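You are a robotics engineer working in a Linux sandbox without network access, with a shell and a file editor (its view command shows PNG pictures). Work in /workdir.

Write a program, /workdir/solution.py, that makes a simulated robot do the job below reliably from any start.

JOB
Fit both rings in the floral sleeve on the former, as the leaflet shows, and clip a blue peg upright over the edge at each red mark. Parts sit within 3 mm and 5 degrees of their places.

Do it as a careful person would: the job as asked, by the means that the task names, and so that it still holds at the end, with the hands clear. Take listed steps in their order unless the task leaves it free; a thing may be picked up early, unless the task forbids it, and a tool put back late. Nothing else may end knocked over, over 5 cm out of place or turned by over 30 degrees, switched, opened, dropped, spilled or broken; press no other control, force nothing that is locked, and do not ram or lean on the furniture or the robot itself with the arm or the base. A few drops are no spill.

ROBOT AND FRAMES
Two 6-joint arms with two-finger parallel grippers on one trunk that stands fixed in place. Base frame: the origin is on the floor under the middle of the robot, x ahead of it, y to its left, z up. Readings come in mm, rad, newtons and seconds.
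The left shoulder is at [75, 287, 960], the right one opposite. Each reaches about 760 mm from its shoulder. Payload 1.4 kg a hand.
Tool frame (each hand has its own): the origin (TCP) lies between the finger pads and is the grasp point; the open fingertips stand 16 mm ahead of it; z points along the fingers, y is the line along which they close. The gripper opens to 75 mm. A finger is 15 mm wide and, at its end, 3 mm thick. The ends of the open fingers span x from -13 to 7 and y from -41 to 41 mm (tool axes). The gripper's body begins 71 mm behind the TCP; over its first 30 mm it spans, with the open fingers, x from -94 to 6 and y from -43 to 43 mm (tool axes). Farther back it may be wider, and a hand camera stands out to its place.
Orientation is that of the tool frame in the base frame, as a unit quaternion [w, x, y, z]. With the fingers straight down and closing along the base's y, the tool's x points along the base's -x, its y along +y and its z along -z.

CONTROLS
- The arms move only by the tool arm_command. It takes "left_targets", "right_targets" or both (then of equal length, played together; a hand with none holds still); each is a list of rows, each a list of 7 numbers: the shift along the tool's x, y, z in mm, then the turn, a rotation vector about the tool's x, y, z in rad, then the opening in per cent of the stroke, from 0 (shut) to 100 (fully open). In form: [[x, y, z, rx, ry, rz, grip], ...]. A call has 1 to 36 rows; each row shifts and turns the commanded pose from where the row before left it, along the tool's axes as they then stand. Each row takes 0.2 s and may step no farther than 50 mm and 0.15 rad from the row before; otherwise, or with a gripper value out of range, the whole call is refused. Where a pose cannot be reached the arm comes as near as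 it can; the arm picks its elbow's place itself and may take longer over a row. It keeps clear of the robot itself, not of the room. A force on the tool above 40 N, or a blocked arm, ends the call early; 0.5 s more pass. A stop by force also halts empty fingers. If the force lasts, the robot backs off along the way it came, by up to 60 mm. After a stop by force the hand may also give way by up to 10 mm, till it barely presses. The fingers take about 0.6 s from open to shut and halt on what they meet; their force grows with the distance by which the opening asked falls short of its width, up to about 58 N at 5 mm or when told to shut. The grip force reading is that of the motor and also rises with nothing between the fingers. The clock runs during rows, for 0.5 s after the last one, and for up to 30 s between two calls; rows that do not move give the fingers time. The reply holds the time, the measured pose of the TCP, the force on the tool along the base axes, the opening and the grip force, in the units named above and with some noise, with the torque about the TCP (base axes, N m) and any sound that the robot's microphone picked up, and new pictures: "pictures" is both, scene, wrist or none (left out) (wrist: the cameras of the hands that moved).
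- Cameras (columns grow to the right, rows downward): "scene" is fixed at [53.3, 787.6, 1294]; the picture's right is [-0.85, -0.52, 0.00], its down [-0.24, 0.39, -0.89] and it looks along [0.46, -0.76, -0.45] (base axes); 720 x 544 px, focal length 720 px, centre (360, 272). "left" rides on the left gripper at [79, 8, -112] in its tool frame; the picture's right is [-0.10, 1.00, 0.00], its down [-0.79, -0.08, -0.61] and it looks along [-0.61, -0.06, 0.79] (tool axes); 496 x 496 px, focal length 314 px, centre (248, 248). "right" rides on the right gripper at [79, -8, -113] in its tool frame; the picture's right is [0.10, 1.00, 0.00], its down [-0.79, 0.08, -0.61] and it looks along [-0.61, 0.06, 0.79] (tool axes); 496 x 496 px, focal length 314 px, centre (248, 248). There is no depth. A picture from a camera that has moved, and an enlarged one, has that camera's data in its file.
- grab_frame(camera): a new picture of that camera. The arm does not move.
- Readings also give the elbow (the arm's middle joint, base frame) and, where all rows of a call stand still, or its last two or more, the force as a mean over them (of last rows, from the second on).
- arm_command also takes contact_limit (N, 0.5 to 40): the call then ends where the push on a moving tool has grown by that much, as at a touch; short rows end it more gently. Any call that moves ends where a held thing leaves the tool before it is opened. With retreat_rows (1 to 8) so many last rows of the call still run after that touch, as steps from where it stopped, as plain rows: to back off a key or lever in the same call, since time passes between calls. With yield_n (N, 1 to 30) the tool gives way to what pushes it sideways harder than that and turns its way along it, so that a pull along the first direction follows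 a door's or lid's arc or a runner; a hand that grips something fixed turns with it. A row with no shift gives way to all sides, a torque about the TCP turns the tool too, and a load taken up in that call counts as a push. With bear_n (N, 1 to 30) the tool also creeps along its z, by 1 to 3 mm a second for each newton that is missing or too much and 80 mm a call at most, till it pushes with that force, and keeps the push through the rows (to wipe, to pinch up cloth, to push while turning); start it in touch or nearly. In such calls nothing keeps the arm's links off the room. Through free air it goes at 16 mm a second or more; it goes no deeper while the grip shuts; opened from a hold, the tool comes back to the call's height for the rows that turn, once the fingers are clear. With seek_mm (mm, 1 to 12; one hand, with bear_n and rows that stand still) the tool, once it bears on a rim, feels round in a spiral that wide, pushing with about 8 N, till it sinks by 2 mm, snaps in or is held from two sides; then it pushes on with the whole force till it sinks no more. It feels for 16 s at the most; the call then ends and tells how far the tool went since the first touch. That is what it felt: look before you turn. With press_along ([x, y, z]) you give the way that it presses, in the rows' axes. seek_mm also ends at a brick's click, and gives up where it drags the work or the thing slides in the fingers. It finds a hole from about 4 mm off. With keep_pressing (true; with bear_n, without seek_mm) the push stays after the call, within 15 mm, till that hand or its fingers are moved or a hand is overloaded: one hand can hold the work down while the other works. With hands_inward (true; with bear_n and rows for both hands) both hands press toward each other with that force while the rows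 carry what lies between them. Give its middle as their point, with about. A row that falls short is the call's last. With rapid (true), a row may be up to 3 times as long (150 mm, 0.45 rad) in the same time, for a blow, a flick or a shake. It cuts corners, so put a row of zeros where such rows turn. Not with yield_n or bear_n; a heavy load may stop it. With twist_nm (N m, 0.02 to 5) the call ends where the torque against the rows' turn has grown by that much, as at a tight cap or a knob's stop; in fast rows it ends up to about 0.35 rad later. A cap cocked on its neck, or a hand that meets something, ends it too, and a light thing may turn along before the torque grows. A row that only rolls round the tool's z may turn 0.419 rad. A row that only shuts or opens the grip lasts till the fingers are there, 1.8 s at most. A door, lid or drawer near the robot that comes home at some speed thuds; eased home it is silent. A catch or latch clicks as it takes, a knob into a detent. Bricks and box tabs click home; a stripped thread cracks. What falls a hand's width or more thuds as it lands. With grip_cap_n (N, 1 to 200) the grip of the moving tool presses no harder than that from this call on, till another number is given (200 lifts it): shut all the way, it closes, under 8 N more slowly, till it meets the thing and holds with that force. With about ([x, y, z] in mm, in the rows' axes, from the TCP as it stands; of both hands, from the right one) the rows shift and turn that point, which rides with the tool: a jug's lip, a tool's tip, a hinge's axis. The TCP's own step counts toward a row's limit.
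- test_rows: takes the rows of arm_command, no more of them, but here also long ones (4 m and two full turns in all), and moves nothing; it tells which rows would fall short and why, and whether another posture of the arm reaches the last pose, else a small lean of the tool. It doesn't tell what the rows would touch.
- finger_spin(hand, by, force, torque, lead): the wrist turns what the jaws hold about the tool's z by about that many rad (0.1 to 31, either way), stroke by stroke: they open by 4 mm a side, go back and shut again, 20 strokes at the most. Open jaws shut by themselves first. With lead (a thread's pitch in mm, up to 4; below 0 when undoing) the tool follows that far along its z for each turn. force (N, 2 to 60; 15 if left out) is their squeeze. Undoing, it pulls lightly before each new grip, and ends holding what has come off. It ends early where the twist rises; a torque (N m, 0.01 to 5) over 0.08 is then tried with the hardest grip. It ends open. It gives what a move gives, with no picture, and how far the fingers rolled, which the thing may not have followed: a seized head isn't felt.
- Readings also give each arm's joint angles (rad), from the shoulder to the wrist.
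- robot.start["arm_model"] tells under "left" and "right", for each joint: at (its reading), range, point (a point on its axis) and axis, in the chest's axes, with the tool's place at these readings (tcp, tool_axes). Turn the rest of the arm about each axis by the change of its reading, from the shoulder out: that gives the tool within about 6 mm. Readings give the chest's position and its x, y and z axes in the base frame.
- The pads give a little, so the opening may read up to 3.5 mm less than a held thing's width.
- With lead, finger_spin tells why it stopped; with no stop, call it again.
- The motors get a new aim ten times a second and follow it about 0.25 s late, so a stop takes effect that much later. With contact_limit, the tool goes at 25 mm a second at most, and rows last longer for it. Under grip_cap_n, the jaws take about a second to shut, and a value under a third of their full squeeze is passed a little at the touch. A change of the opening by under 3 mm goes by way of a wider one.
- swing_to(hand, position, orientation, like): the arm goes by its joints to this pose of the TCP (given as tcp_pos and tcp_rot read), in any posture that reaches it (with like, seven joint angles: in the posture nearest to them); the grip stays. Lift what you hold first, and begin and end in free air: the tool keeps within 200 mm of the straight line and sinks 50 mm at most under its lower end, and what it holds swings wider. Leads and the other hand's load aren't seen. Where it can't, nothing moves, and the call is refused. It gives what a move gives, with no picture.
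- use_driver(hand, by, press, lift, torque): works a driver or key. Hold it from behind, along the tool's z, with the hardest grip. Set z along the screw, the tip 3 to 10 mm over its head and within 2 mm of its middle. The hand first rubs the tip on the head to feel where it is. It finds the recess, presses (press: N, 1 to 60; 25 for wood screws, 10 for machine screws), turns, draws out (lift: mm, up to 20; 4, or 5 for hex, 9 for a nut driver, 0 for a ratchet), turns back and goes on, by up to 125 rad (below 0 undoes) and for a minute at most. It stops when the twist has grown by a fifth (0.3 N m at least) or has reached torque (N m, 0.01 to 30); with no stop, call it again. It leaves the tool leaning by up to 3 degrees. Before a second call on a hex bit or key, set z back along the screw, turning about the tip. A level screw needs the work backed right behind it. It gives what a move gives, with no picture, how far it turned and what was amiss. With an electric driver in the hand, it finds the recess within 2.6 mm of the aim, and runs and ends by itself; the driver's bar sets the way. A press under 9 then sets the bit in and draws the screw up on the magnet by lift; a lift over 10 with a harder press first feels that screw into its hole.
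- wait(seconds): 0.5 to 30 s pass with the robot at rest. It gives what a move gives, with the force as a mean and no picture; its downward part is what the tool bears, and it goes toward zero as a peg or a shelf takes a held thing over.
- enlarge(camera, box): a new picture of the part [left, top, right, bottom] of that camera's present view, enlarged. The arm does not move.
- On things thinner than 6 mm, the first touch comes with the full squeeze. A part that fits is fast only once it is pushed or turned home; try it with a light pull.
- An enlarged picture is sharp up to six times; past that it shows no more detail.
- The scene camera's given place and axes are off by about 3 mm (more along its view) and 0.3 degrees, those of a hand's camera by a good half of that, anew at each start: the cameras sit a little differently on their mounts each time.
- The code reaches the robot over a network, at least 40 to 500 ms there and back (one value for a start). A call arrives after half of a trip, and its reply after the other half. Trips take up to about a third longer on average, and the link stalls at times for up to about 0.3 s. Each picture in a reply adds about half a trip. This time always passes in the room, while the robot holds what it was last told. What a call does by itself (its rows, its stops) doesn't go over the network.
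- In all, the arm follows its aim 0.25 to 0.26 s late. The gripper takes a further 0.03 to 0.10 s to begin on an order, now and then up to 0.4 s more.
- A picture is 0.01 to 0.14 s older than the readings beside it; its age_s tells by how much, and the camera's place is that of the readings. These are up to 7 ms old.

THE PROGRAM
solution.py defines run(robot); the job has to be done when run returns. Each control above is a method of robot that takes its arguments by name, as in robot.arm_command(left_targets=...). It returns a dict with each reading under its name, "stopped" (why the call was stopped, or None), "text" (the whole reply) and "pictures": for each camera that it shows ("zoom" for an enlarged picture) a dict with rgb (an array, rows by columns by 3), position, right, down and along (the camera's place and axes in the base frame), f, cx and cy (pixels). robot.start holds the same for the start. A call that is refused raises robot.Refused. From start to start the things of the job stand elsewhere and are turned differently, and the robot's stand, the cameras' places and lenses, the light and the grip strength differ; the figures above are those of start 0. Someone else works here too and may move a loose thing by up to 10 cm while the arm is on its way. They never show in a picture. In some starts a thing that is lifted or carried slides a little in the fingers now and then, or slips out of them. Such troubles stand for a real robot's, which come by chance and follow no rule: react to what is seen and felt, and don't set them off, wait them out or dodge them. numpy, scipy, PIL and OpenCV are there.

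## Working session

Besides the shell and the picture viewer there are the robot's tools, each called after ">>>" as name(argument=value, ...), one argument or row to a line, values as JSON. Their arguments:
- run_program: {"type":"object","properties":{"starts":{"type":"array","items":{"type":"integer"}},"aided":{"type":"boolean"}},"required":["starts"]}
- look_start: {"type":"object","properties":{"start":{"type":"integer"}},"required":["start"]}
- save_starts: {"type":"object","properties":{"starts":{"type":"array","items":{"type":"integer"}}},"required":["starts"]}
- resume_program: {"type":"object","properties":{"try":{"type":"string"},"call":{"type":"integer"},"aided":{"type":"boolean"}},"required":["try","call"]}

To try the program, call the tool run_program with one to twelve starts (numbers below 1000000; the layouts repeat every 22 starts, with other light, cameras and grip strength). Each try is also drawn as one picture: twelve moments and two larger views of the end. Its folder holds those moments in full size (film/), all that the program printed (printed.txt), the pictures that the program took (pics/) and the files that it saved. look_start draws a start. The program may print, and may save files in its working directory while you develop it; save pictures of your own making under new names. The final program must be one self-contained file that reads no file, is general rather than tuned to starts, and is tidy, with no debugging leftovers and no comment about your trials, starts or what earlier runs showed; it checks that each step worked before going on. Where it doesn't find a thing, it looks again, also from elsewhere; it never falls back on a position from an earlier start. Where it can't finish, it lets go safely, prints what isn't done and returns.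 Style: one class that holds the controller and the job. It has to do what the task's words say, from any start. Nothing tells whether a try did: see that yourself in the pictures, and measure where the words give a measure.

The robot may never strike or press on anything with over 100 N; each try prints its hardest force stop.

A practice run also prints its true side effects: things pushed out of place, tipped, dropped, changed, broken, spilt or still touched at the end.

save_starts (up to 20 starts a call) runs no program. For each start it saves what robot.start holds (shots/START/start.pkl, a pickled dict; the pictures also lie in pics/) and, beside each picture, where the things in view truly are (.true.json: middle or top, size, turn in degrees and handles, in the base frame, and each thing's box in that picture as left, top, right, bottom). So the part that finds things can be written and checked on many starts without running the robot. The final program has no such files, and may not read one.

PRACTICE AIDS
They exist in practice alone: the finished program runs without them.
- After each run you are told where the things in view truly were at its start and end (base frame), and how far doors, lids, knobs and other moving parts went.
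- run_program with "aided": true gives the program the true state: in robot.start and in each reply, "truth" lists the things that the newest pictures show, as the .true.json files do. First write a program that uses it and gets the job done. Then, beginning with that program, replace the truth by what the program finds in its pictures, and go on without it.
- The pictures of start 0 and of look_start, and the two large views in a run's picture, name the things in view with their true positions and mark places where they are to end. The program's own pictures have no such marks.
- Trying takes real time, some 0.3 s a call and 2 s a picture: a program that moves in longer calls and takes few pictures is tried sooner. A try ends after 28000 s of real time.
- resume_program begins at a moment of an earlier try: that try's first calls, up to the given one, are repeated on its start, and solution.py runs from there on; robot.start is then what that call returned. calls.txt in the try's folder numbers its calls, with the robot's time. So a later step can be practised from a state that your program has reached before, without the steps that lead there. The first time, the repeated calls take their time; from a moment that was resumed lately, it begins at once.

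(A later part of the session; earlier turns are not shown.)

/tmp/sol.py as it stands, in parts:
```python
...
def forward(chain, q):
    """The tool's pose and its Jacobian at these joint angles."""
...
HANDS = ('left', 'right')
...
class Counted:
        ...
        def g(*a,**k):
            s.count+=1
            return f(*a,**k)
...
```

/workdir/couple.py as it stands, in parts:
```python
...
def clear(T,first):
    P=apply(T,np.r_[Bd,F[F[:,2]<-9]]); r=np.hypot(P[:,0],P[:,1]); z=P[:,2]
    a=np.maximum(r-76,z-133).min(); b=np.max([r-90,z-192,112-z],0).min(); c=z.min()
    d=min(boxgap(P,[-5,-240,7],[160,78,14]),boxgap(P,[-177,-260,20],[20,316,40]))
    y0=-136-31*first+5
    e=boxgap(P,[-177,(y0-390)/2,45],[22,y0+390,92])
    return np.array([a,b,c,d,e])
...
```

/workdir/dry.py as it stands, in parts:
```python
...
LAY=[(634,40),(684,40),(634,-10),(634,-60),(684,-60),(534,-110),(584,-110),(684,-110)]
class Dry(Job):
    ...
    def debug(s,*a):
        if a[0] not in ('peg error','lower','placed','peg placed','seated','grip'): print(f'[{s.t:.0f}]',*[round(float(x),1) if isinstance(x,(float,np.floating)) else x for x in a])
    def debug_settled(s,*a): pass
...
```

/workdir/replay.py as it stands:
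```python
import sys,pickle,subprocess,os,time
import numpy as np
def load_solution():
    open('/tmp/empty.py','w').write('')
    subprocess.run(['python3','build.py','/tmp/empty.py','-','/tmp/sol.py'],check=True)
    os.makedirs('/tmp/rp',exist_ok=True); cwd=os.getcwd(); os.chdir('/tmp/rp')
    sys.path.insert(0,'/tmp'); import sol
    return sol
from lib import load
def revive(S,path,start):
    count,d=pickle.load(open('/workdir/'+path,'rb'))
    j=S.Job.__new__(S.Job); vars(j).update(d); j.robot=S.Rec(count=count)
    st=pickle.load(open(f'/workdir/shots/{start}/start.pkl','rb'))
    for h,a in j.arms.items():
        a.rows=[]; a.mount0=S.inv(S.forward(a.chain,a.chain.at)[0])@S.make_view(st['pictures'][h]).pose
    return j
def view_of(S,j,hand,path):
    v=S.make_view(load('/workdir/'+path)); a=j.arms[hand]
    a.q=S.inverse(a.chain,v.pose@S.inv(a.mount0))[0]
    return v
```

```bash
cd /workdir && cat > /tmp/c.py <<'EOF'
import glob,numpy as np
np.set_printoptions(precision=1,suppress=True,linewidth=200)
D=[]
for f in sorted(glob.glob('/workdir/runs/0[34]*/sends.txt')):
    try: a=np.loadtxt(f)
    except Exception: continue
    if a.ndim<2: continue
    for h in (0,1):
        b=a[a[:,1]==h]; aim=b[:,4:10]*1e3; q=b[:,10:16]*1e3
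        for i in range(2,len(b)):
            if b[i,0]-b[i-1,0]==1 and b[i,2]<=2: D.append([aim[i]-aim[i-1],q[i]-q[i-1],q[i-1]-q[i-2],aim[i-1]-q[i-1],aim[i]-q[i]])
D=np.array(D); print(D.shape)
small=np.abs(D[:,1]).max(1)<25
for k in (1,2,3):
  for s in (1,-1):
    print('joint',k,'dir',s)
    for lo,hi in ((-2,0),(0,1),(1,2),(2,3),(3,4.5),(4.5,6),(6,8),(8,11),(11,15),(15,20)):
        m=small&(s*D[:,2,k]>3)&(s*D[:,0,k]>lo)&(s*D[:,0,k]<=hi)
        if m.sum()>5: e=s*(D[m,1,k]-D[m,0,k]); print(f'   cmd {lo}-{hi} n {m.sum():4d} moved {np.mean(s*D[m,1,k]):5.1f} err pct',np.percentile(e,[5,25,50,75,95]),'trail before %.1f±%.1f after %.1f±%.1f'%(np.mean(s*D[m,3,k]),np.std(D[m,3,k]),np.mean(s*D[m,4,k]),np.std(D[m,4,k])))
EOF
python3 /tmp/c.py; grep -h SUNK runs/047*/log.txt | cut -c1-140 | tail -42
```

```text
(5290, 5, 6)
joint 1 dir 1
   cmd -2-0 n  122 moved   0.9 err pct [-0.8 -0.1  0.2  1.5  4.8] trail before 12.8±5.2 after 11.8±4.8
   cmd 2-3 n   40 moved  -0.5 err pct [-5.6 -4.6 -3.5 -2.5  1.1] trail before -2.0±6.0 after 1.0±4.3
   cmd 3-4.5 n   28 moved   2.4 err pct [-5.8 -4.  -2.7  0.2  8.2] trail before 2.2±13.0 after 3.5±9.6
   cmd 4.5-6 n    7 moved   4.8 err pct [-8.9 -6.3 -4.5  7.7  7.9] trail before 7.5±18.3 after 8.0±11.1
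   cmd 6-8 n    8 moved  10.4 err pct [-9.9 -3.3  3.4 10.9 15.3] trail before 13.1±20.1 after 9.7±11.5
   cmd 8-11 n   10 moved   8.3 err pct [-9.7 -1.5 -0.2  1.9  5.4] trail before 16.9±12.5 after 17.7±7.8
   cmd 11-15 n   20 moved  15.1 err pct [-10.9   0.4   3.6   6.    6.8] trail before 15.3±11.9 after 13.6±7.7
   cmd 15-20 n    6 moved  10.6 err pct [-19.8 -14.3  -2.8   0.7   2.8] trail before 2.7±14.3 after 9.2±6.8
joint 1 dir -1
   cmd -2-0 n  649 moved   1.9 err pct [-0.5  0.   0.6  3.3  8. ] trail before 17.9±5.0 after 16.0±4.6
   cmd 2-3 n   37 moved  -0.9 err pct [-6.8 -5.3 -3.9 -2.8  3.4] trail before -1.6±5.1 after 1.8±3.5
   cmd 3-4.5 n   31 moved   2.7 err pct [-5.9 -4.5 -1.1  1.4  6.2] trail before 6.1±16.0 after 7.0±13.4
   cmd 4.5-6 n   11 moved   0.1 err pct [-10.4  -7.1  -5.1  -3.7   0.8] trail before -1.9±6.3 after 3.2±5.1
   cmd 6-8 n    6 moved   1.1 err pct [-8.5 -6.2 -5.7 -4.4 -2.8] trail before -8.2±2.3 after -2.6±3.2
   cmd 8-11 n    6 moved   4.6 err pct [-12.8 -10.2  -6.6   1.7   4.8] trail before -2.5±11.5 after 2.3±4.8
   cmd 15-20 n    6 moved   3.5 err pct [-15.6 -15.  -14.7 -13.7  -6.8] trail before -12.0±9.1 after 1.1±5.3
joint 2 dir 1
   cmd -2-0 n  845 moved   3.6 err pct [-1.1  0.   1.2  6.7 14.9] trail before 7.5±7.5 after 3.8±6.8
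   cmd 0-1 n   20 moved   3.4 err pct [-7.  -0.4  0.9  5.9 13.5] trail before 5.5±9.9 after 2.6±8.5
   cmd 1-2 n   28 moved   4.3 err pct [-8.6 -2.1  2.9  5.  19.4] trail before 6.7±14.0 after 3.9±12.6
   cmd 2-3 n   24 moved   5.2 err pct [-4.3 -0.9  1.1  6.6 13.2] trail before 7.2±9.8 after 4.7±8.4
   cmd 3-4.5 n   35 moved   6.1 err pct [-6.9 -3.   1.3  7.1 13.3] trail before 5.8±15.9 after 3.5±13.5
   cmd 4.5-6 n   31 moved   6.6 err pct [-6.4 -3.6 -0.5  5.8 15.7] trail before 9.0±14.8 after 7.4±12.8
   cmd 6-8 n   25 moved   4.7 err pct [-24.4  -6.3  -1.9   1.4  14.4] trail before 6.0±15.0 after 8.3±11.3
   cmd 8-11 n   28 moved   8.9 err pct [-11.3  -5.9  -0.2   6.9  10.2] trail before 3.4±10.1 after 3.8±8.8
   cmd 11-15 n   23 moved   9.7 err pct [-23.2  -9.   -1.8   4.    8.3] trail before 2.3±10.0 after 5.7±7.6
   cmd 15-20 n   20 moved  14.4 err pct [-16.   -5.7  -2.4   1.9   5.6] trail before 0.6±9.5 after 3.5±9.1
joint 2 dir -1
   cmd -2-0 n  184 moved   3.1 err pct [-3.   0.1  1.9  6.2 13.3] trail before 9.6±7.3 after 6.1±6.3
   cmd 0-1 n   36 moved   5.9 err pct [-4.5 -0.3  3.3 10.5 18.9] trail before 11.1±11.6 after 5.8±9.5
   cmd 1-2 n   49 moved   7.0 err pct [-3.6 -0.8  3.3 10.  22.6] trail before 14.7±8.4 after 9.2±9.9
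   cmd 2-3 n   36 moved   5.9 err pct [-5.6 -1.1  2.2  7.5 16.1] trail before 13.2±7.9 after 9.8±8.9
   cmd 3-4.5 n   51 moved   9.2 err pct [-5.1  0.2  5.2 10.8 17.7] trail before 14.4±9.3 after 8.9±9.4
   cmd 4.5-6 n   29 moved   7.5 err pct [-5.9 -3.1  2.   6.3 13.6] trail before 8.0±11.9 after 5.5±11.5
   cmd 6-8 n   28 moved   5.8 err pct [-21.8  -5.8  -0.4   5.1  13.1] trail before 9.1±12.6 after 10.1±9.2
   cmd 8-11 n   29 moved  12.2 err pct [-9.7 -1.8  4.3  8.6 12.8] trail before 12.2±8.9 after 9.4±9.0
   cmd 11-15 n   23 moved   9.7 err pct [-12.9  -7.2  -4.5   1.2  10.2] trail before 11.4±10.7 after 14.4±9.0
   cmd 15-20 n   14 moved  14.4 err pct [-13.8  -8.5  -2.5   3.1   6.2] trail before 12.8±17.5 after 15.8±13.9
joint 3 dir 1
   cmd -2-0 n  169 moved   1.7 err pct [-5.3 -1.6  0.9  5.5 12.4] trail before 3.4±10.5 after 1.4±9.7
   cmd 0-1 n   16 moved   5.6 err pct [-1.2  0.7  3.6  9.1 14. ] trail before 6.7±7.7 after 1.6±6.8
   cmd 1-2 n   11 moved   5.8 err pct [-1.6 -0.3  2.1  6.6 14.7] trail before 9.6±9.5 after 5.3±8.2
   cmd 2-3 n   11 moved   5.1 err pct [-10.2  -2.4   2.4   8.   14.8] trail before 6.2±13.4 after 3.6±8.8
   cmd 3-4.5 n   13 moved   5.5 err pct [-5.  -3.4  2.5  4.6 12.3] trail before 7.5±10.5 after 5.7±11.6
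   cmd 4.5-6 n   13 moved   9.0 err pct [-6.2  0.1  2.1  8.8 13.3] trail before 6.6±9.1 after 2.7±8.1
   cmd 6-8 n   14 moved   7.5 err pct [-6.8 -4.1  0.4  5.  12.1] trail before 3.3±9.4 after 2.3±6.4
   cmd 8-11 n   12 moved   6.1 err pct [-8.7 -7.4 -5.2  0.4  4. ] trail before 0.4±6.4 after 4.0±5.5
   cmd 11-15 n   20 moved  10.5 err pct [-11.3  -5.8  -2.3   4.4   7.5] trail before 3.4±12.6 after 4.9±8.5
   cmd 15-20 n    9 moved  12.5 err pct [-16.7  -5.2  -2.6   0.4   3.1] trail before 5.9±15.9 after 10.0±13.0
joint 3 dir -1
   cmd -2-0 n  882 moved   3.5 err pct [-2.2 -0.   1.7  6.9 14.6] trail before 9.7±7.3 after 6.1±6.4
   cmd 0-1 n   26 moved   6.0 err pct [-1.9  0.6  3.8  8.  16.3] trail before 7.8±7.8 after 2.2±7.7
   cmd 1-2 n   18 moved   4.0 err pct [-3.8  0.1  2.4  3.7 11.8] trail before 6.3±14.2 after 3.9±12.6
   cmd 2-3 n   24 moved   5.4 err pct [-6.2 -1.4  2.8  7.2 14.1] trail before 10.9±11.0 after 8.0±9.5
   cmd 3-4.5 n   25 moved   2.2 err pct [-10.5  -4.4  -0.5   2.4   4.5] trail before 19.6±20.6 after 21.1±20.7
   cmd 4.5-6 n   22 moved   5.0 err pct [-13.6  -7.2  -1.3   5.8  14.2] trail before 7.2±17.3 after 7.4±15.2
   cmd 6-8 n   28 moved   7.8 err pct [-6.7 -5.3  0.3  6.1 11.3] trail before 8.4±12.9 after 7.6±12.0
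   cmd 8-11 n   34 moved  10.4 err pct [-9.4 -2.9 -0.2  7.2 11.4] trail before 5.5±8.7 after 4.4±8.8
   cmd 11-15 n   29 moved   9.9 err pct [-15.3  -5.9  -2.4   2.1  10.4] trail before 7.0±10.3 after 9.8±9.3
   cmd 15-20 n   21 moved  14.9 err pct [-13.4  -9.4   0.2   4.2   7.9] trail before 4.8±8.7 after 7.1±8.7
[533 t652] SUNK right ahead,side,up [-1.9  1.  -1.5] [ 0.1  0.  -0. ] spare 36 trail [ -0. -18.  -1.  -9.   2.   1.]
[535 t655] SUNK right ahead,side,up [-0.9  0.3 -2. ] [ 0.   0.4 -0.1] spare 33 trail [ -0. -21.  -0.  -3.   2.  -1.]
[566 t693] SUNK right ahead,side,up [-2.2  0.4 -1.2] [0.  0.3 0.2] spare 32 trail [  0. -22.   7. -17.   3.  -0.]
[568 t696] SUNK right ahead,side,up [-1.7  1.5 -0.4] [-0.   0.3 -0.1] spare 32 trail [ -1. -23.  13. -22.  -2.   1.]
[583 t720] SUNK left ahead,side,up [-0.1  1.8  2.2] [ 1.3 -1.2 -0.1] spare 55 trail [  1. -14.   4.  -8.   1.   1.]
[620 t770] SUNK left ahead,side,up [0.1 1.  0.8] [0.1 0.2 0.4] spare 37 trail [ -1. -14.   2.  -6.  -3.   0.]
[668 t842] SUNK right ahead,side,up [-1.2  0.8  0.1] [0.1 0.1 0.1] spare 39 trail [  1. -16.  -5.  -2.   1.   1.]
[127 t133] SUNK right ahead,side,up [ 0.   0.6 -0. ] [-0.1  0.3  0.3] spare 30 trail [  0. -19.   9. -13.  -4.  -0.]
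[147 t164] SUNK right ahead,side,up [-0.1 -0.8  1.7] [ 0.2  0.2 -0.5] spare 27 trail [  0. -15.  10. -14.  -2.   0.]
[158 t180] SUNK left ahead,side,up [-3.5  1.3 -0.2] [ 0.1 -1.7  0.2] spare 48 trail [ -1. -14.   2. -10.  -0.  -0.]
[182 t216] SUNK right ahead,side,up [-0.3 -1.  -1.2] [-0.2  0.2  0.1] spare 40 trail [  1. -19.   9. -13.   2.   2.]
[202 t242] SUNK right ahead,side,up [-1.5  0.4 -0.6] [0.  0.  0.3] spare 39 trail [  0. -16.   4. -11.   1.  -1.]
[212 t253] SUNK right ahead,side,up [ 1.4 -0.1  4.5] [ 1.  -0.6  0.1] spare 29 trail [ -0. -16.  18. -16.  -0.   1.]
[234 t285] SUNK right ahead,side,up [-1.5  0.4 -3.5] [ 0.3  0.4 -0.6] spare 32 trail [ -1. -20.   6. -13.  -0.  -1.]
[236 t287] SUNK right ahead,side,up [-0.9 -0.5 -3.6] [ 0.3  0.8 -0.3] spare 30 trail [ -0. -21.   3.  -9.   1.  -2.]
[238 t289] SUNK right ahead,side,up [-0.9 -1.  -2.8] [ 0.3  0.5 -0.1] spare 31 trail [  1. -18.  -5.  -2.   2.  -3.]
[240 t291] SUNK right ahead,side,up [-2.1 -0.8 -3. ] [ 0.1  0.1 -0.2] spare 34 trail [ -1. -10. -25.  13.   1.  -2.]
[242 t294] SUNK right ahead,side,up [-1.6  0.5  0.7] [-0.1 -0.1 -0.2] spare 33 trail [  0. -16.  -3.  -4.   1.  -1.]
[253 t309] SUNK left ahead,side,up [-2.5  2.5 -0.6] [ 0.4 -2.   0.1] spare 49 trail [  3. -19.   5.  -5.   1.   2.]
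[263 t320] SUNK left ahead,side,up [-3.  -1.  -0.8] [-0.8 -1.7 -0.1] spare 44 trail [  0. -17.   1.  -4.  -2.  -0.]
[286 t353] SUNK right ahead,side,up [-0.3 -0.1  2.7] [ 0.  -0.1  0. ] spare 40 trail [  0. -16.   4.  -7.   1.  -2.]
[289 t356] SUNK right ahead,side,up [-1.  -0.4 -1. ] [ 0.2  0.2 -0.1] spare 41 trail [ -0. -23.  11. -15.  -0.  -3.]
[192 t224] SUNK right ahead,side,up [1.1 1.  0.6] [ 0.2 -0.1 -0.1] spare 34 trail [ -1. -20.  13. -13.  -1.   2.]
[215 t260] SUNK right ahead,side,up [-0.6 -0.9 -1.5] [ 0.1  0.3 -0.1] spare 35 trail [  1. -16.  -1.  -4.   1.   0.]
[225 t277] SUNK left ahead,side,up [-2.   1.  -0.6] [ 0.8 -2.7  0.3] spare 57 trail [  0. -17.   6. -11.  -2.  -3.]
[251 t319] SUNK right ahead,side,up [-1.  -1.1 -0.2] [0.2 0.2 0.4] spare 35 trail [  2. -15.   2. -10.   1.   0.]
[279 t357] SUNK right ahead,side,up [-1.3 -0.2 -0.5] [-0.   0.   0.1] spare 34 trail [ -1. -12.  -8.  -0.  -1.   3.]
[289 t370] SUNK right ahead,side,up [0.9 0.9 1.1] [-0.4  0.4  0.2] spare 32 trail [ -2. -23.  21. -20.  -2.   0.]
[316 t409] SUNK right ahead,side,up [-1.3 -0.4 -0.5] [-0.   0.4 -0.1] spare 36 trail [ -1. -16.   4. -11.   0.   0.]
[328 t428] SUNK left ahead,side,up [-0.8  1.3 -0.9] [ 0.2 -0.3  0.1] spare 48 trail [  2. -22.  16. -22.   4.  -2.]
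[353 t469] SUNK right ahead,side,up [-0.9 -0.5 -0.3] [-0.   0.2  0.2] spare 33 trail [  1. -16.   3.  -9.   2.   1.]
[403 t552] SUNK right ahead,side,up [-2.   0.   0.1] [-0.2  0.2  0.1] spare 43 trail [ -2. -18.  10. -17.   3.  -1.]
[406 t556] SUNK right ahead,side,up [-0.8  0.4 -0.1] [-0.2  0.4  0.1] spare 40 trail [ -0. -23.  16. -19.   2.  -0.]
[419 t575] SUNK right ahead,side,up [ 0.5  1.6 -0.2] [-0.1  0.3 -0.1] spare 34 trail [ -1. -18.   5.  -9.   1.   0.]
[449 t619] SUNK right ahead,side,up [-1.4  0.4  0.8] [-0.5  0.1 -0. ] spare 32 trail [ -1. -16.   6. -13.   2.   0.]
[475 t654] SUNK right ahead,side,up [0.3 1.1 0.8] [-0.   0.   0.1] spare 44 trail [ -1. -17.   7.  -9.   2.   0.]
[488 t674] SUNK right ahead,side,up [-1.   0.7  1.9] [-0.1 -1.  -0.1] spare 81 trail [ -2. -16.  11. -17.   3.   1.]
[499 t693] SUNK left ahead,side,up [-0.2 -0.   1.5] [ 0.3 -0.4  0.1] spare 48 trail [  1. -19.  14. -16.   4.  -3.]
[522 t732] SUNK right ahead,side,up [-0.  -0.9  0.1] [-0.3 -0.2  0.2] spare 38 trail [  1. -16.   7. -10.   4.  -0.]
[553 t777] SUNK right ahead,side,up [-1.5  0.7 -1.4] [-0.2 -0.2  0.3] spare 42 trail [ -1. -10. -10.   1.   6.  -1.]
[556 t781] SUNK right ahead,side,up [-0.8  1.3 -1.5] [-0.2  0.1  0.2] spare 41 trail [  0. -19.   6. -12.   4.   1.]
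[584 t818] SUNK right ahead,side,up [ 0.5  0.6 -0.3] [ 0.5  0.  -0.1] spare 52 trail [ -1. -17.   1.  -0.  -0.   3.]
```

```bash
cd /workdir && cat > tm.py <<'EOF'
import glob,re,sys,numpy as np
num=lambda s:[float(x) for x in re.findall(r'-?\d+\.?\d*',s)]
for f in sorted(glob.glob(f'/workdir/runs/{sys.argv[1]}/log.txt')):
    print('==',f[14:-8]); true={}; sz=0; notes=[]; rise=0
    def out(t,w):
        print(f'{t:>10s} s{sz-829:+.0f}({rise:+.1f})',' '.join('%+.1f'%true[k] if k in true and true[k]<19 else '  . ' for k in (4,5,6,7,8,0,1,2,3)),w,*notes); notes.clear()
    for l in open(f):
        t,b=l.split('] ',1) if '] ' in l else ('',l); t=t[1:]
        if b.startswith('TRUE'):
            true={int(k):float(z) for k,z in re.findall(r'(\d):([+-][\d.]+)',b)}; sz=num(b)[2] if 'None' not in b else sz
        elif b.startswith('SUNK') and clip: notes.append('%+.1f'%num(b)[2])
        elif '##### press sleeve' in b: notes.append('PRESS')
        elif '## hold' in b: notes.append('hold')
        elif '#####' in b: clip='clip' in b
        elif b.startswith('turned'): notes.append('turn')
        elif b.startswith('RISE'): rise=num(b)[0]
        elif b.startswith(('TROUBLE','LOST','SURPRISE')): notes.append(b.strip()[:50])
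        elif b.startswith('peg placed') and clip: v=num(b); out(t,'peg%d[%+.1f %+.1f %+.1f|%+.0f %+.0f]'%tuple(v[:6]))
    out('end','')
EOF
python3 tm.py '047*'
```

```text
== 047_start10
  153 t192 s+0(+0.6) -2.5   .    .    .    .    .    .    .    .  peg4[-0.2 -0.6 -1.6|-0 -0] turn -0.7
  185 t247 s+0(-0.1) -2.5 -2.5   .    .    .    .    .    .    .  peg5[-0.1 -0.1 -1.1|-1 -0] turn -0.2
  209 t280 s+0(-0.3) -2.5 -2.5 -1.5   .    .    .    .    .    .  peg6[+0.1 +0.5 +0.4|-1 -1] +1.0
  241 t326 s+0(+1.3) -1.5 -2.5 -0.5 -1.5   .    .    .    .    .  peg7[+0.2 -0.3 -0.8|-1 +0] turn +0.4
  274 t381 s+1(+1.5) -1.5 -1.5 -0.5 -0.5 -2.5   .    .    .    .  peg8[+0.5 +1.0 -2.4|+0 +1] turn -1.1
  307 t433 s+1(+0.9) +0.5 -0.5 +0.5 +1.5 +3.5   .    .    .    .  peg8[+2.0 -1.0 +3.0|+4 +1] -3.2 +0.1 PRESS
  324 t454 s+1(+2.1) +0.5 -0.5 +0.5 +1.5 -2.5   .    .    .    .  peg8[-0.1 +1.7 -0.9|+2 -0] +2.2 -0.5
  356 t504 s+1(-0.1) +0.5 -0.5 +0.5 +1.5 -2.5 +0.5   .    .    .  peg0[+0.4 -0.5 +0.8|-1 +0] hold +1.8
  401 t571 s+1(-0.0) +1.5 -0.5 +0.5 +2.5 -2.5 +0.5 +0.5   .    .  peg1[+1.4 +0.5 +0.4|-2 +1] turn hold +0.9
  451 t650 s+2(+2.4) +2.5 +0.5 +1.5 +2.5 -1.5 +1.5 +1.5 -0.5   .  peg2[+1.4 -0.2 -1.6|-0 +2] turn turn +1.2 -2.7 -0.8
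  486 t701 s+2(+2.1) +3.5 +1.5 +2.5 +3.5 -1.5 +1.5 +0.5 -0.5 +1.5 peg3[+0.9 +1.5 +0.6|-2 -0] hold +0.7
       end s+1(-3.0) +3.5 +1.5 +0.5 +2.5 -1.5 +2.5 +1.5 +0.5 +1.5  PRESS PRESS PRESS PRESS
== 047_start12
  277 t296 s+0(+0.1) -1.5   .    .    .    .    .    .    .    .  peg4[+0.1 +1.0 +0.3|+1 -0] TROUBLE the sleeve is not in its place turn -1.2 -1.6 -4.8 +0.9
  314 t346 s+0(-0.0) -1.5 -2.5   .    .    .    .    .    .    .  peg5[+0.6 +0.3 -1.0|+0 -0] turn -0.9
  339 t383 s+0(+0.5) -1.5 -2.5 -1.5   .    .    .    .    .    .  peg6[+0.2 +2.2 -0.3|+0 -0] +0.7
  373 t428 s+0(+0.5) -0.5 -2.5 -0.5 -2.5   .    .    .    .    .  peg7[+0.3 +1.5 -1.1|+1 +0] turn -0.5
  407 t476 s+1(+0.3) -0.5 -1.5 -0.5 -1.5 -1.5   .    .    .    .  peg8[+0.4 +0.4 -1.2|-0 +0] turn -0.7
  454 t546 s+1(+0.9) -0.5 -1.5 -0.5 -1.5 -1.5 +0.5   .    .    .  peg0[+0.4 +0.9 +0.6|+0 +0] hold +1.7
  512 t626 s+2(+1.4) +1.5 -0.5 +0.5 -0.5 -0.5 +1.5 -0.5   .    .  peg1[+0.7 +2.5 -0.8|+0 +0] turn hold -0.8
  543 t665 s+2(+1.5) +1.5 +0.5 +0.5 -0.5 +0.5 +1.5 -2.5   .    .  peg1[+1.0 +2.0 -2.8|-0 +0] hold -1.3 -1.5 -2.0
  576 t706 s+2(+1.6) +1.5 +0.5 +1.5 -0.5 +0.5 +1.5 -0.5   .    .  peg1[+1.0 +2.7 -0.8|+0 +0] hold -1.2 -0.4
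  628 t781 s+2(+2.0) +1.5 -0.5 +0.5 +0.5 +1.5 +3.5 +1.5 +1.5   .  peg2[+0.9 +0.2 +0.0|-0 -0] turn hold +0.8
  676 t852 s+2(+2.9) +2.5 +1.5 +1.5 +0.5 +0.5 +2.5 +0.5 +1.5 +0.5 peg3[+0.5 +1.3 -0.2|-0 -1] hold +0.1
       end s+1(+0.8) +2.5 -0.5 +0.5 -0.5 +0.5 +2.5 +1.5 +0.5 +0.5  PRESS
== 047_start14
  152 t168 s+0(+0.1) -0.5   .    .    .    .    .    .    .    .  peg4[-0.2 -0.7 +1.1|-1 -1] turn +1.7
  187 t219 s+0(+0.5) -0.5 -3.5   .    .    .    .    .    .    .  peg5[-0.0 -0.1 -2.1|-0 +0] turn -1.2
  207 t246 s+0(+0.4) -0.5 -3.5 -1.5   .    .    .    .    .    .  peg6[+0.1 +1.0 -0.2|-0 -0] -0.6
  247 t297 s+0(+0.5) -0.5 -2.5 -1.5 -0.5   .    .    .    .    .  peg7[+0.1 +1.4 +0.3|-1 -0] turn -3.5 -3.6 -2.8 -3.0 +0.7
  294 t359 s+1(+1.4) +0.5 -2.5 -1.5 +0.5 -1.5   .    .    .    .  peg8[+0.1 +0.5 -0.7|+0 +0] turn turn +2.7 -1.0
  407 t506 s+1(+1.4) +1.5 -1.5 -0.5 +0.5 -0.5   .    .    .    .  peg4[-0.2 +0.8 +1.3|-1 -0] hold TROUBLE an arm was stopped: stopped in row 3 (left hold TROUBLE an arm was stopped: stopped in row 3 (left hold TROUBLE an arm was stopped: stopped in row 3 (left hold TROUBLE an arm was stopped: stopped in row 3 (left
  407 t506 s+1(+1.4) +1.5 -1.5 -0.5 +0.5 -0.5   .    .    .    .  peg5[+0.2 +0.3 -1.5|-1 -1]
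  407 t506 s+1(+1.4) +1.5 -1.5 -0.5 +0.5 -0.5   .    .    .    .  peg6[+0.3 +1.5 -0.3|-1 -1]
  407 t506 s+1(+1.4) +1.5 -1.5 -0.5 +0.5 -0.5   .    .    .    .  peg7[+0.3 +1.4 +1.0|-0 +0]
  407 t506 s+1(+1.4) +1.5 -1.5 -0.5 +0.5 -0.5   .    .    .    .  peg8[+0.9 +1.0 +0.0|-0 +1]
       end s+1(+1.4) +1.5 -1.5 -0.5 +0.5 -0.5   .    .    .    .  
== 047_start6
  220 t264 s+0(+0.1) -3.5   .    .    .    .    .    .    .    .  peg4[+0.2 +0.6 -1.3|+0 +0] TROUBLE the sleeve is not in its place turn -1.5
  256 t323 s+0(+0.3) -3.5 -1.5   .    .    .    .    .    .    .  peg5[-0.5 +1.2 -1.3|-1 +0] turn -0.2
  284 t361 s+0(+0.4) -3.5 -1.5 -2.5   .    .    .    .    .    .  peg6[+0.2 +1.2 -0.4|-1 -0] -0.5
  321 t413 s+0(+0.6) -3.5 -1.5 -1.5 -1.5   .    .    .    .    .  peg7[+0.1 +1.2 -0.5|-0 -0] turn -0.5
  376 t508 s+1(+1.2) -0.5 +0.5 -0.5 -0.5 -0.5   .    .    .    .  peg8[-0.0 +1.2 -0.7|-1 +1] turn -0.3 PRESS
  414 t567 s+1(+1.1) -0.5 +0.5 -0.5 -0.5 -0.5 -0.5   .    .    .  peg0[+0.5 +1.2 -0.4|-1 +1] hold +0.1 -0.1
  457 t630 s+1(+1.2) -0.5 +0.5 -0.5 -0.5 -0.5 -0.5 -0.5   .    .  peg1[+0.7 +2.3 -0.2|-1 +1] turn hold +0.8
  483 t665 s+1(+1.2) +0.5 +0.5 -0.5 +0.5 +0.5 -0.5 -0.5   .    .  peg1[+0.5 +0.2 -0.7|-2 +1] hold +0.8
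  527 t736 s+2(+1.7) +1.5 +1.5 -0.5 +0.5 +0.5 +0.5 +0.5 +0.5   .  peg2[+0.4 +0.6 -0.1|-1 -0] turn turn +0.1
  564 t792 s+2(+1.8) +1.5 +1.5 -0.5 +0.5 +0.5 +0.5 +0.5 +0.5 -1.5 peg3[+0.7 +2.7 -2.5|-1 +2] hold -1.4 -1.5
  592 t829 s+2(+0.6) +1.5 +2.5 +0.5 +0.5 +0.5 +0.5 +0.5 +0.5 +0.5 peg3[+0.6 +0.4 -0.4|-3 +0] hold -0.3
       end s+2(+0.6) +1.5 +2.5 +0.5 +0.5 +0.5 +0.5 +0.5 +0.5 +0.5 
```

```bash
cd /workdir && cat > sk.py <<'EOF'
import sys
from dry import *
import glob,re
np.set_printoptions(precision=2,suppress=True,linewidth=200)
num=lambda s:[float(x) for x in re.findall(r'-?\d+\.?\d*',s)]
j=Dry(LAY[0]); R=[]
for f in sorted(glob.glob(f'/workdir/runs/{sys.argv[1]}/log.txt')):
    a=np.loadtxt(f.replace('log.txt','sends.txt')); ov={'left':1.,'right':1.}; k=0
    for l in open(f):
        if '] ' not in l: continue
        t,b=l.split('] ',1)
        if '#####' in b and 'press' not in b and 'EXP' not in b: clip='clip' in b
        if b.startswith('peg error'): k=0
        if b.startswith('SUNK'):
            h=b.split()[1]; v=num(b); c=int(t[1:].split()[0]); s=a[(a[:,1]==(h=='right'))&(a[:,0]<=c)]
            J=forward(j.arms[h].chain,s[-1,10:16])[1]
            if clip: R.append(dict(run=f[14:-8],h=h,k=k,e=np.array(v[:3]),raw=v[2]-ov[h],dq=(s[-1,10:16]-s[-2,10:16])*1e3,cmd=(s[-1,4:10]-s[-2,10:16])*1e3,prev=(s[-2,10:16]-s[-3,10:16])*1e3,trail=(s[-1,4:10]-s[-1,10:16])*1e3,J=J,spare=v[6],rows=s[-1,2],tang=np.nan)); k+=1
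            ov[h]=np.clip(ov[h]-.35*np.clip(v[2],-3,3),-3,4)
        if b.startswith('peg placed') and clip and R and np.isnan(R[-1]['tang']): R[-1]['tang']=num(b)[2]
pickle.dump(R,open('/tmp/sk.pkl','wb'))
for h in HANDS:
  for first in (1,0):
    r=[x for x in R if x['h']==h and (x['k']==0)==first]; g=lambda n:np.array([x[n] for x in r])
    tz=np.array([x['J'][2]@x['trail']/1e3 for x in r])
    print(h,'first' if first else 'again',len(r),'e',g('e').mean(0),g('e').std(0),'raw %.2f %.2f'%(g('raw').mean(),g('raw').std()),'trail z %.2f %.2f'%(tz.mean(),tz.std()),'dq',g('dq').mean(0)[1:4],g('dq').std(0)[1:4],'tang+ahead %.2f %.2f'%(np.nanmean(g('tang')+g('e')[:,0]),np.nanstd(g('tang')+g('e')[:,0])))
    w=np.concatenate([(lambda z:(z-z.mean(0))*np.sqrt(len(z)/max(len(z)-1,1)))(np.array([[x['raw'],x['e'][0]] for x in r if x['run']==n])) for n in set(g('run'))]); print('    within-run sd',w.std(0))
EOF
python3 sk.py '04[3-7]*'; grep -B22 "TROUBLE the sleeve" runs/047_start6/log.txt | cut -c1-170;  grep -B12 "TROUBLE the sleeve" runs/047_start12/log.txt | cut -c1-170
```

```text
left first 22 e [0.3  0.54 0.47] [0.98 0.88 3.73] raw -0.32 3.75 trail z 8.30 3.81 dq [-14.48 108.53 -93.77] [ 5.41 11.46  9.45] tang+ahead 0.21 0.36
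    within-run sd [3.81 0.89]
left again 7 e [ 3.83 -1.67  9.07] [3.22 2.37 8.91] raw 9.71 10.07 trail z -1.58 10.39 dq [-26.88  70.42 -66.39] [11.73 17.97 20.83] tang+ahead 0.03 0.29
    within-run sd [6.64 2.35]
right first 181 e [-0.38 -0.29  0.15] [0.91 0.75 1.28] raw -0.85 1.44 trail z 8.66 2.28 dq [-15.74 113.19 -97.65] [3.43 9.51 9.87] tang+ahead 0.06 0.47
    within-run sd [1.12 0.79]
right again 130 e [-0.29  0.18 -0.91] [1.09 0.83 1.76] raw -2.29 2.08 trail z 10.53 3.01 dq [-12.43  53.2  -39.77] [ 4.01 10.42  9.38] tang+ahead 0.38 0.79
    within-run sd [1.47 0.86]
[81 t97]   L23r sc0.72 [-0.1 -0.  -0. ][-0.2  0.4 -0. ] load:251/0.92
[81 t97] lower [-0.81 -0.1   0.05] [ 0.11 -0.17  0.02]
[84 t101]   L24r sc0.72 [ 0.1  0.1 -0.3][-0.  0.  0.] board:78/0.97 former:324/0.95 plain:92/0.62
[84 t101]   L24r sc0.75 [ 0.4 -0.1  0.7][-0.3 -0.   0. ] load:250/0.95
[84 t101] seated [-3.19  1.08 -3.9 ] [0.69 0.39 0.03]
[86 t103]    settled 2 [-2.9  1.7 -5.1] [ 0.5  0.5 -0. ]
[88 t105]   L25r sc0.73 [ 0.   0.1 -0.1][-0.  0.  0.] board:77/0.97 former:324/0.95 plain:89/0.69
[88 t105]   L25r sc0.74 [0.1 0.5 0.3][ 0.1 -0.   0. ] load:250/0.96
[88 t105] seated [-3.01  1.25 -4.52] [ 0.45  0.57 -0.03]
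[90 t107]    settled 2 [-3.3  1.4 -5.3] [ 0.5  0.6 -0.3]
[92 t108]   L26r sc0.73 [-0.   0.1 -0.1][-0.  -0.   0.1] board:77/0.97 former:316/0.96 plain:96/0.76
[92 t108]   L26r sc0.73 [-0.2  0.3  0.1][0.1 0.  0.3] load:250/0.94
[92 t108] seated [-3.22  1.11 -4.5 ] [ 0.47  0.6  -0.29]
[94 t111]    settled 2 [-3.9  1.4 -5.8] [ 0.5  0.9 -0.4]
[96 t112]   L27r sc0.74 [-0.1 -0.  -0. ][ 0. -0.  0.] board:77/0.96 former:330/0.96 plain:97/0.79
[96 t112]   L27r sc0.74 [-0.2  0.1  0. ][0.  0.  0.3] load:250/0.92
[96 t112] seated [-3.79  1.4  -4.85] [ 0.47  0.89 -0.38]
[98 t114]    settled 2 [-3.6  1.6 -5.9] [ 0.6  0.9 -0.4]
[102 t118]   L28r sc0.75 [-0.1  0.1  0.1][ 0. -0.  0.] board:79/0.97 former:319/0.96 plain:57/0.88 sleeve:255/0.97
[102 t118] placed sleeve [ 3.26 -1.36  2.55] 1.63 255 0.97
[103 t118]   L29r sc0.76 [-0.   0.1  0.1][ 0. -0.  0.] board:79/0.97 former:319/0.96 plain:58/0.86 sleeve:255/0.98
[103 t118] placed sleeve [ 3.28 -1.33  2.48] 1.66 255 0.98
[103 t118] TROUBLE the sleeve is not in its place
[121 t125]   L35r sc0.70 [-0.1 -0.2 -0.2][0. 0. 0.] board:78/0.97 former:304/0.91 plain:97/0.68
[121 t125]   L35r sc0.79 [-0.5  0.  -0. ][0.2 0.2 0.1] load:229/0.97
[121 t125] seated [-4.06  1.08 -4.81] [ 0.24  0.77 -0.07]
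[123 t127]    settled 2 [-4.4  1.4 -6.5] [ 0.4  1.  -0.1]
[125 t128]   L36r sc0.71 [-0.1 -0.3 -0.2][0. 0. 0.] board:78/0.99 former:302/0.91 plain:93/0.72
[125 t128]   L36r sc0.79 [-0.3  0.2  0. ][0.1 0.1 0.2] load:229/0.98
[125 t128] seated [-3.83  1.4  -5.35] [ 0.24  0.92 -0.1 ]
[127 t131]    settled 2 [-4.   1.8 -6.7] [ 0.5  1.3 -0.3]
[131 t134]   L37r sc0.74 [-0.2 -0.3 -0.2][ 0. -0.  0.] board:78/0.97 former:289/0.94 plain:70/0.63 sleeve:259/0.97
[131 t134] placed sleeve [ 3.62 -1.69  3.04] 1.48 259 0.97
[132 t134]   L38r sc0.75 [-0.1 -0.2 -0.2][0. 0. 0.] board:78/0.99 former:289/0.95 plain:74/0.62 sleeve:260/0.97
[132 t134] placed sleeve [ 3.64 -1.68  3.  ] 1.5 260 0.97
[132 t134] TROUBLE the sleeve is not in its place
```

```bash
cd /workdir && for f in runs/04[3-7]*/log.txt; do echo -n "${f:5:11} "; awk '/##### fit_sleeve/{f=1} /##### fit_spoked/{f=2} /\] lower/{l=$0} /\] seated/{if(!d[f]++){sub(/.*lower/,"",l); sub(/\] \[.*/,"]",l); s=$0; sub(/.*seated/,"",s); sub(/\] \[.*/,"]",s); printf "%-22s -> %-22s | ",l,s}} END{print d[1],d[2]}' $f; done; grep -h "SUNK left" runs/04[3-7]*/log.txt -H | awk '{print}' | grep -E "(  ?[5-9]\.|1[0-9]\.|2[0-9]\.)[0-9 ]\] \[" | cut -c1-120
```

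```text
043_start0/  [ 0.07  0.04 -0.24]   ->  [-1.07  0.7  -0.03]   |  [0.3  0.32 0.17]      ->  [-0.62  0.25 -0.42]   | 1 1
043_start1/  [ 0.21  1.   -2.04]   ->  [-1.68  1.42 -3.14]   |  [-0.72  0.87  0.3 ]   ->  [-1.71  0.18 -0.5 ]   | 3 1
043_start13  [ 0.74 -0.53  0.76]   ->  [-0.97  0.8  -0.01]   |  [-0.67  0.25  1.06]   ->  [-0.85  0.19  0.33]   | 1 1
043_start2/  [-0.93  0.24 -1.61]   ->  [-2.1   0.94 -3.2 ]   |  [0.46 0.42 0.99]      ->  [-0.67  0.25 -0.64]   | 2 1
043_start3/  [0.15 0.71 0.2 ]      ->  [ 0.29  0.77 -0.27]   |  [0.08 0.26 2.53]      ->  [-0.16  0.33 -0.23]   | 1 1
043_start9/  [0.78 0.18 0.74]      ->  [-0.4   1.33 -1.25]   |  [0.15 0.54 0.58]      ->  [-0.54  0.24 -0.45]   | 1 1
044_start0/  [-0.25 -0.62 -0.14]   ->  [-1.21  0.41  0.13]   |  [-0.02  0.77 -0.54]   ->  [-0.74  0.05 -0.76]   | 1 1
044_start1/  [-0.14  0.75 -0.87]   ->  [ 0.06  0.34 -0.3 ]   |  [-0.84 -0.35 -2.16]   ->  [-0.76  0.02 -0.05]   | 1 1
044_start13  [ 0.44 -0.73  1.39]   ->  [-2.29  1.82 -3.6 ]   |  [ 0.04  0.71 -0.28]   ->  [-0.42  0.39  0.09]   | 5 1
044_start3/  [0.76 0.68 0.64]      ->  [ 0.29  1.43 -0.76]   |  [0.51 0.49 0.52]      ->  [-0.53  0.39 -0.29]   | 1 1
045_start11  [ 0.6   0.89 -0.85]   ->  [ 0.84  0.45 -0.4 ]   |  [0.84 0.17 0.82]      ->  [ 0.38 -0.05 -3.11]   | 1 2
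045_start14  [0.69 0.16 1.7 ]      ->  [-0.1   0.37 -0.44]   |  [ 0.12  0.3  -0.15]   ->  [-0.58  0.21 -0.63]   | 1 1
045_start2/  [ 0.37  0.61 -1.05]   ->  [-0.87  1.28 -0.48]   |  [0.01 0.5  0.55]      ->  [-0.75 -0.06 -0.5 ]   | 1 1
045_start3/  [ 0.46 -0.05 -0.52]   ->  [-0.23  0.4   0.25]   |  [ 0.15  0.54 -0.24]   ->  [-0.51  0.61 -0.88]   | 1 1
045_start4/  [-0.17  0.11 -1.85]   ->  [-0.35  0.56 -1.17]   |  [ 0.53  0.09 -0.24]   ->  [-0.47  0.19 -0.52]   | 1 1
045_start9/  [-0.21 -0.76 -0.87]   ->  [-0.4  -0.54 -0.66]   |  [0.36 0.64 0.86]      ->  [ 1.15  1.41 -2.98]   | 1 3
046_start10  [-0.38  0.78 -0.05]   ->  [-0.29  1.07 -0.4 ]   |  [0.98 0.16 0.32]      ->  [-0.34 -0.19 -0.19]   | 1 1
046_start12  [-0.14  0.63 -1.39]   ->  [-0.88  0.96 -0.41]   |  [-1.08  0.88  0.29]   ->  [-1.98 -0.61 -1.46]   | 1 1
046_start14  [-0.07 -0.09 -0.83]   ->  [-1.55  0.55 -0.34]   |  [-0.58  0.67  0.26]   ->  [-0.56  0.61 -1.1 ]   | 1 1
046_start6/  [-0.6  -0.23 -0.49]   ->  [-0.99  0.38 -0.24]   |  [-0.37  0.3  -1.69]   ->  [-0.56  0.09 -0.49]   | 1 1
047_start10  [0.08 0.32 0.61]      ->  [-0.55  0.92 -0.32]   |  [-0.16  0.84 -1.34]   ->  [-1.16  0.46 -1.44]   | 1 1
047_start12  [-0.79 -0.4  -1.6 ]   ->  [-3.83  0.05 -3.79]   |  [-0.09  0.63  0.48]   ->  [-1.19 -0.24 -0.12]   | 5 1
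047_start14  [ 0.12 -0.6   0.51]   ->  [-0.7  -0.48 -0.1 ]   |  [0.34 0.54 1.46]      ->  [ 0.02  0.16 -0.59]   | 1 1
047_start6/  [-0.81 -0.1   0.05]   ->  [-3.19  1.08 -3.9 ]   |  [0.74 0.47 1.42]      ->  [-0.22  0.33 -0.52]   | 5 1
runs/043_start2/log.txt:[416 t539] SUNK left ahead,side,up [ 3.9 -2.4 17. ] [ 1.  -1.4  0.1] spare 44 trail [ 1.  0. 22.
runs/043_start2/log.txt:[420 t544] SUNK left ahead,side,up [ 6.  -3.1 16.7] [ 1.6 -2.6 -0. ] spare 49 trail [-0.  2. 15.
runs/043_start2/log.txt:[424 t548] SUNK left ahead,side,up [ 5.8 -3.5 16.9] [ 2.1 -2.7  0. ] spare 50 trail [ 1.  7.  7.
runs/043_start2/log.txt:[428 t553] SUNK left ahead,side,up [ 6.9 -4.  16.7] [ 2.1 -2.9  0.1] spare 50 trail [ 1.  4. 16.
runs/043_start2/log.txt:[432 t559] SUNK left ahead,side,up [ 7.4 -4.2 16.8] [ 2.2 -3.1 -0.1] spare 50 trail [ 0.  2. 21.
```

```bash
cd /workdir && grep -A12 "^\[551 t829\] bearing right" runs/047_start10/log.txt | cut -c1-220; grep -h "shade moved" runs/047*/log.txt | awk '{print $0}' | sed 's/.*moved//' | sort -t']' -k3 | awk 'NR%4==0' | head -20; grep -B3 -A12 "##### press sleeve" runs/047_start6/log.txt | cut -c1-200 | head -5; awk '/clip_peg right 8/{f=1} /press sleeve/{exit} f' runs/047_start6/log.txt | tail -14 | cut -c1-200
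```

```text
[551 t829] bearing right 17.0 -1 [ 0.3 -1.9  2.1] F [1.4, -0.3, -0.5]
[552 t831] LEVERS 3:11.9 5:10.8 6:10.0 7:9.0 | lift_off go follow play
[553 t833] LEVERS 2:12.3 3:11.9 6:10.0 7:9.0 | lift_off go follow play
[554 t836] LEVERS 5:10.8 6:10.0 7:9.0 8:10.5 | stand_by travel follow play
[555 t840] LEVERS 2:12.3 3:11.9 5:10.8 6:10.0 | stand_by travel follow play
[557 t841]   L186l sc0.51 [-0.3 -0.5  0.2][ 0.1 -0.   0. ] board:165/0.96 former:222/0.81 sleeve:658/0.54
[557 t841] shade moved [-0.16  1.94 -2.24] [ 1.65  0.83 -0.  ] 0.54
[557 t841]   L187l sc0.68 [-0.2 -0.4  0.2][ 0. -0.  0.] board:172/0.97 former:214/0.82 sleeve:173/0.63 spoked:297/0.86 8:63/0.81 7:30/1.00 6:53/0.79 5:84/0.98 4:47/0.87 3:40/0.93 2:50/0.86 1:49/0.84 0:49/0.98
[558 t841]   L188r sc0.56 [-0.3  0.9  0.2][-0.1  0.  -0.1] board:113/0.98 former:193/0.85 sleeve:598/0.66
[558 t841] shade moved [0.13 0.82 1.8 ] [-1.2  -0.39  0.  ] 0.66
[558 t841]   L189r sc0.69 [-0.   0.5  0.1][-0.1  0.   0. ] board:113/0.96 former:194/0.86 sleeve:139/0.82 spoked:280/0.85 8:55/0.80 7:53/0.85 6:51/0.90 5:68/0.74 4:49/0.98 3:43/0.91 2:78/0.97 1:43/0.84 0:27/0.96
[558 t841] RISE -2.95 0.46
[559 t841]   L190l sc0.69 [0.3 0.6 0.5][0.  0.1 0.1] board:173/0.97 former:223/0.85 sleeve:175/0.75 spoked:298/0.87 8:62/0.79 7:30/1.00 6:54/0.78 5:92/0.98 4:51/0.86 3:40/0.97 2:51/0.86 1:50/0.94 0:49/0.98
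 [ 1.21 -0.58 -1.29] [ 0.45 -0.31 -0.  ] 0.57
 [-0.34 -4.48  1.69] [-2.8  -0.81 -0.  ] 0.61
 [0.13 0.82 1.8 ] [-1.2  -0.39  0.  ] 0.66
 [0.11 0.02 0.4 ] [ 0.94  0.28 -0.  ] 0.75
 [-0.78 -0.07  1.27] [ 0.12  0.02 -0.  ] 0.82
 [ 0.02  0.23 -0.89] [ 0.36  0.3  -0.  ] 0.83
 [-0.24  1.24  0.59] [ 0.49 -0.05 -0.  ] 0.84
 [-0.06  0.88  0.66] [ 0.33 -0.32 -0.  ] 0.85
 [-0.34  0.46  0.22] [0.31 0.16 0.  ] 0.87
 [-0.14  0.11  2.14] [-0.01  0.25 -0.  ] 0.89
 [-0.12  0.02  0.73] [-0.16  0.06 -0.  ] 0.9
 [-0.36  0.02  0.5 ] [-0.03 -0.06 -0.  ] 0.91
 [0.08 0.07 0.08] [ 0.05 -0.07 -0.  ] 0.94
[357 t472]   L105l sc0.76 [-0.1  0.3  0.3][0. 0. 0.] board:182/0.99 former:281/0.89 sleeve:222/0.96 spoked:247/0.91 7:3/1.00 6:41/0.90 5:58/0.81 4:52/0.92
[358 t472]   L106r sc0.64 [-0.1 -0.   0.3][ 0.  -0.   0.1] board:13/1.00 former:47/0.70 sleeve:64/0.67 spoked:184/0.90 8:10/0.80 7:63/0.97 6:59/0.75 5:59/0.75 4:90/0.74
[358 t472] RISE 3.28 0.56
[358 t472] ##### press sleeve
[361 t478]   L107l sc0.70 [-0.5 -0.1  1.4][ 0.2  0.3 -0. ] sleeve:93/0.97 8:25/1.00 7:17/0.94 6:6/0.00 5:48/0.77 4:35/0.80
[351 t465]   L102r sc0.64 [ 0.1  0.3 -0.3][0.1 0.1 0. ] board:15/1.00 former:58/0.74 sleeve:67/0.78 spoked:191/0.91 8:9/0.89 7:60/0.87 6:58/0.69 5:50/0.74
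[351 t465]   L102r sc0.59 [ 0.2 -0.1 -0.1][-0.1 -0.1 -0.3] load:66/0.73
[352 t465]   L103l sc0.73 [ 0.1 -0.1 -0.2][0. 0. 0.] board:67/1.00 former:243/0.88 sleeve:172/0.97 spoked:253/0.90 7:2/0.00 6:43/0.91 5:56/0.79
[352 t465]   L103l sc0.77 [-0.1 -0.  -0.1][ 0.   0.1 -0. ] load:50/0.92
[352 t465] peg error 22 [-0.02  0.6  -1.06] [ 0.09 -0.06 -0.22]
[353 t465] TRUE sleeve [634.0, -59.0, 829.0] ring [635. -59. 888.] 4:-2.5 5:-1.5 6:-1.5 7:-1.5 8:-1.5
[353 t469] SUNK right ahead,side,up [-0.9 -0.5 -0.3] [-0.   0.2  0.2] spare 33 trail [  1. -16.   3.  -9.   2.   1.]
[354 t469] TRUE sleeve [635.0, -59.0, 831.0] ring [635. -58. 889.] 4:-0.5 5:+0.5 6:+0.5 7:+0.5 8:+0.5
[354 t470] LEVERS 5:10.3 6:10.1 7:10.3 8:11.1 | clip_peg release_peg let_go set_grip
[357 t472]   L104l sc0.74 [-0.   0.3  0.3][0. 0. 0.] board:181/0.99 former:280/0.90 0:368/0.89
[357 t472] shade moved [-0.14  0.11  2.14] [-0.01  0.25 -0.  ] 0.89
[357 t472]   L105l sc0.76 [-0.1  0.3  0.3][0. 0. 0.] board:182/0.99 former:281/0.89 sleeve:222/0.96 spoked:247/0.91 7:3/1.00 6:41/0.90 5:58/0.81 4:52/0.92
[358 t472]   L106r sc0.64 [-0.1 -0.   0.3][ 0.  -0.   0.1] board:13/1.00 former:47/0.70 sleeve:64/0.67 spoked:184/0.90 8:10/0.80 7:63/0.97 6:59/0.75 5:59/0.75 4:90/0.74
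[358 t472] RISE 3.28 0.56
```

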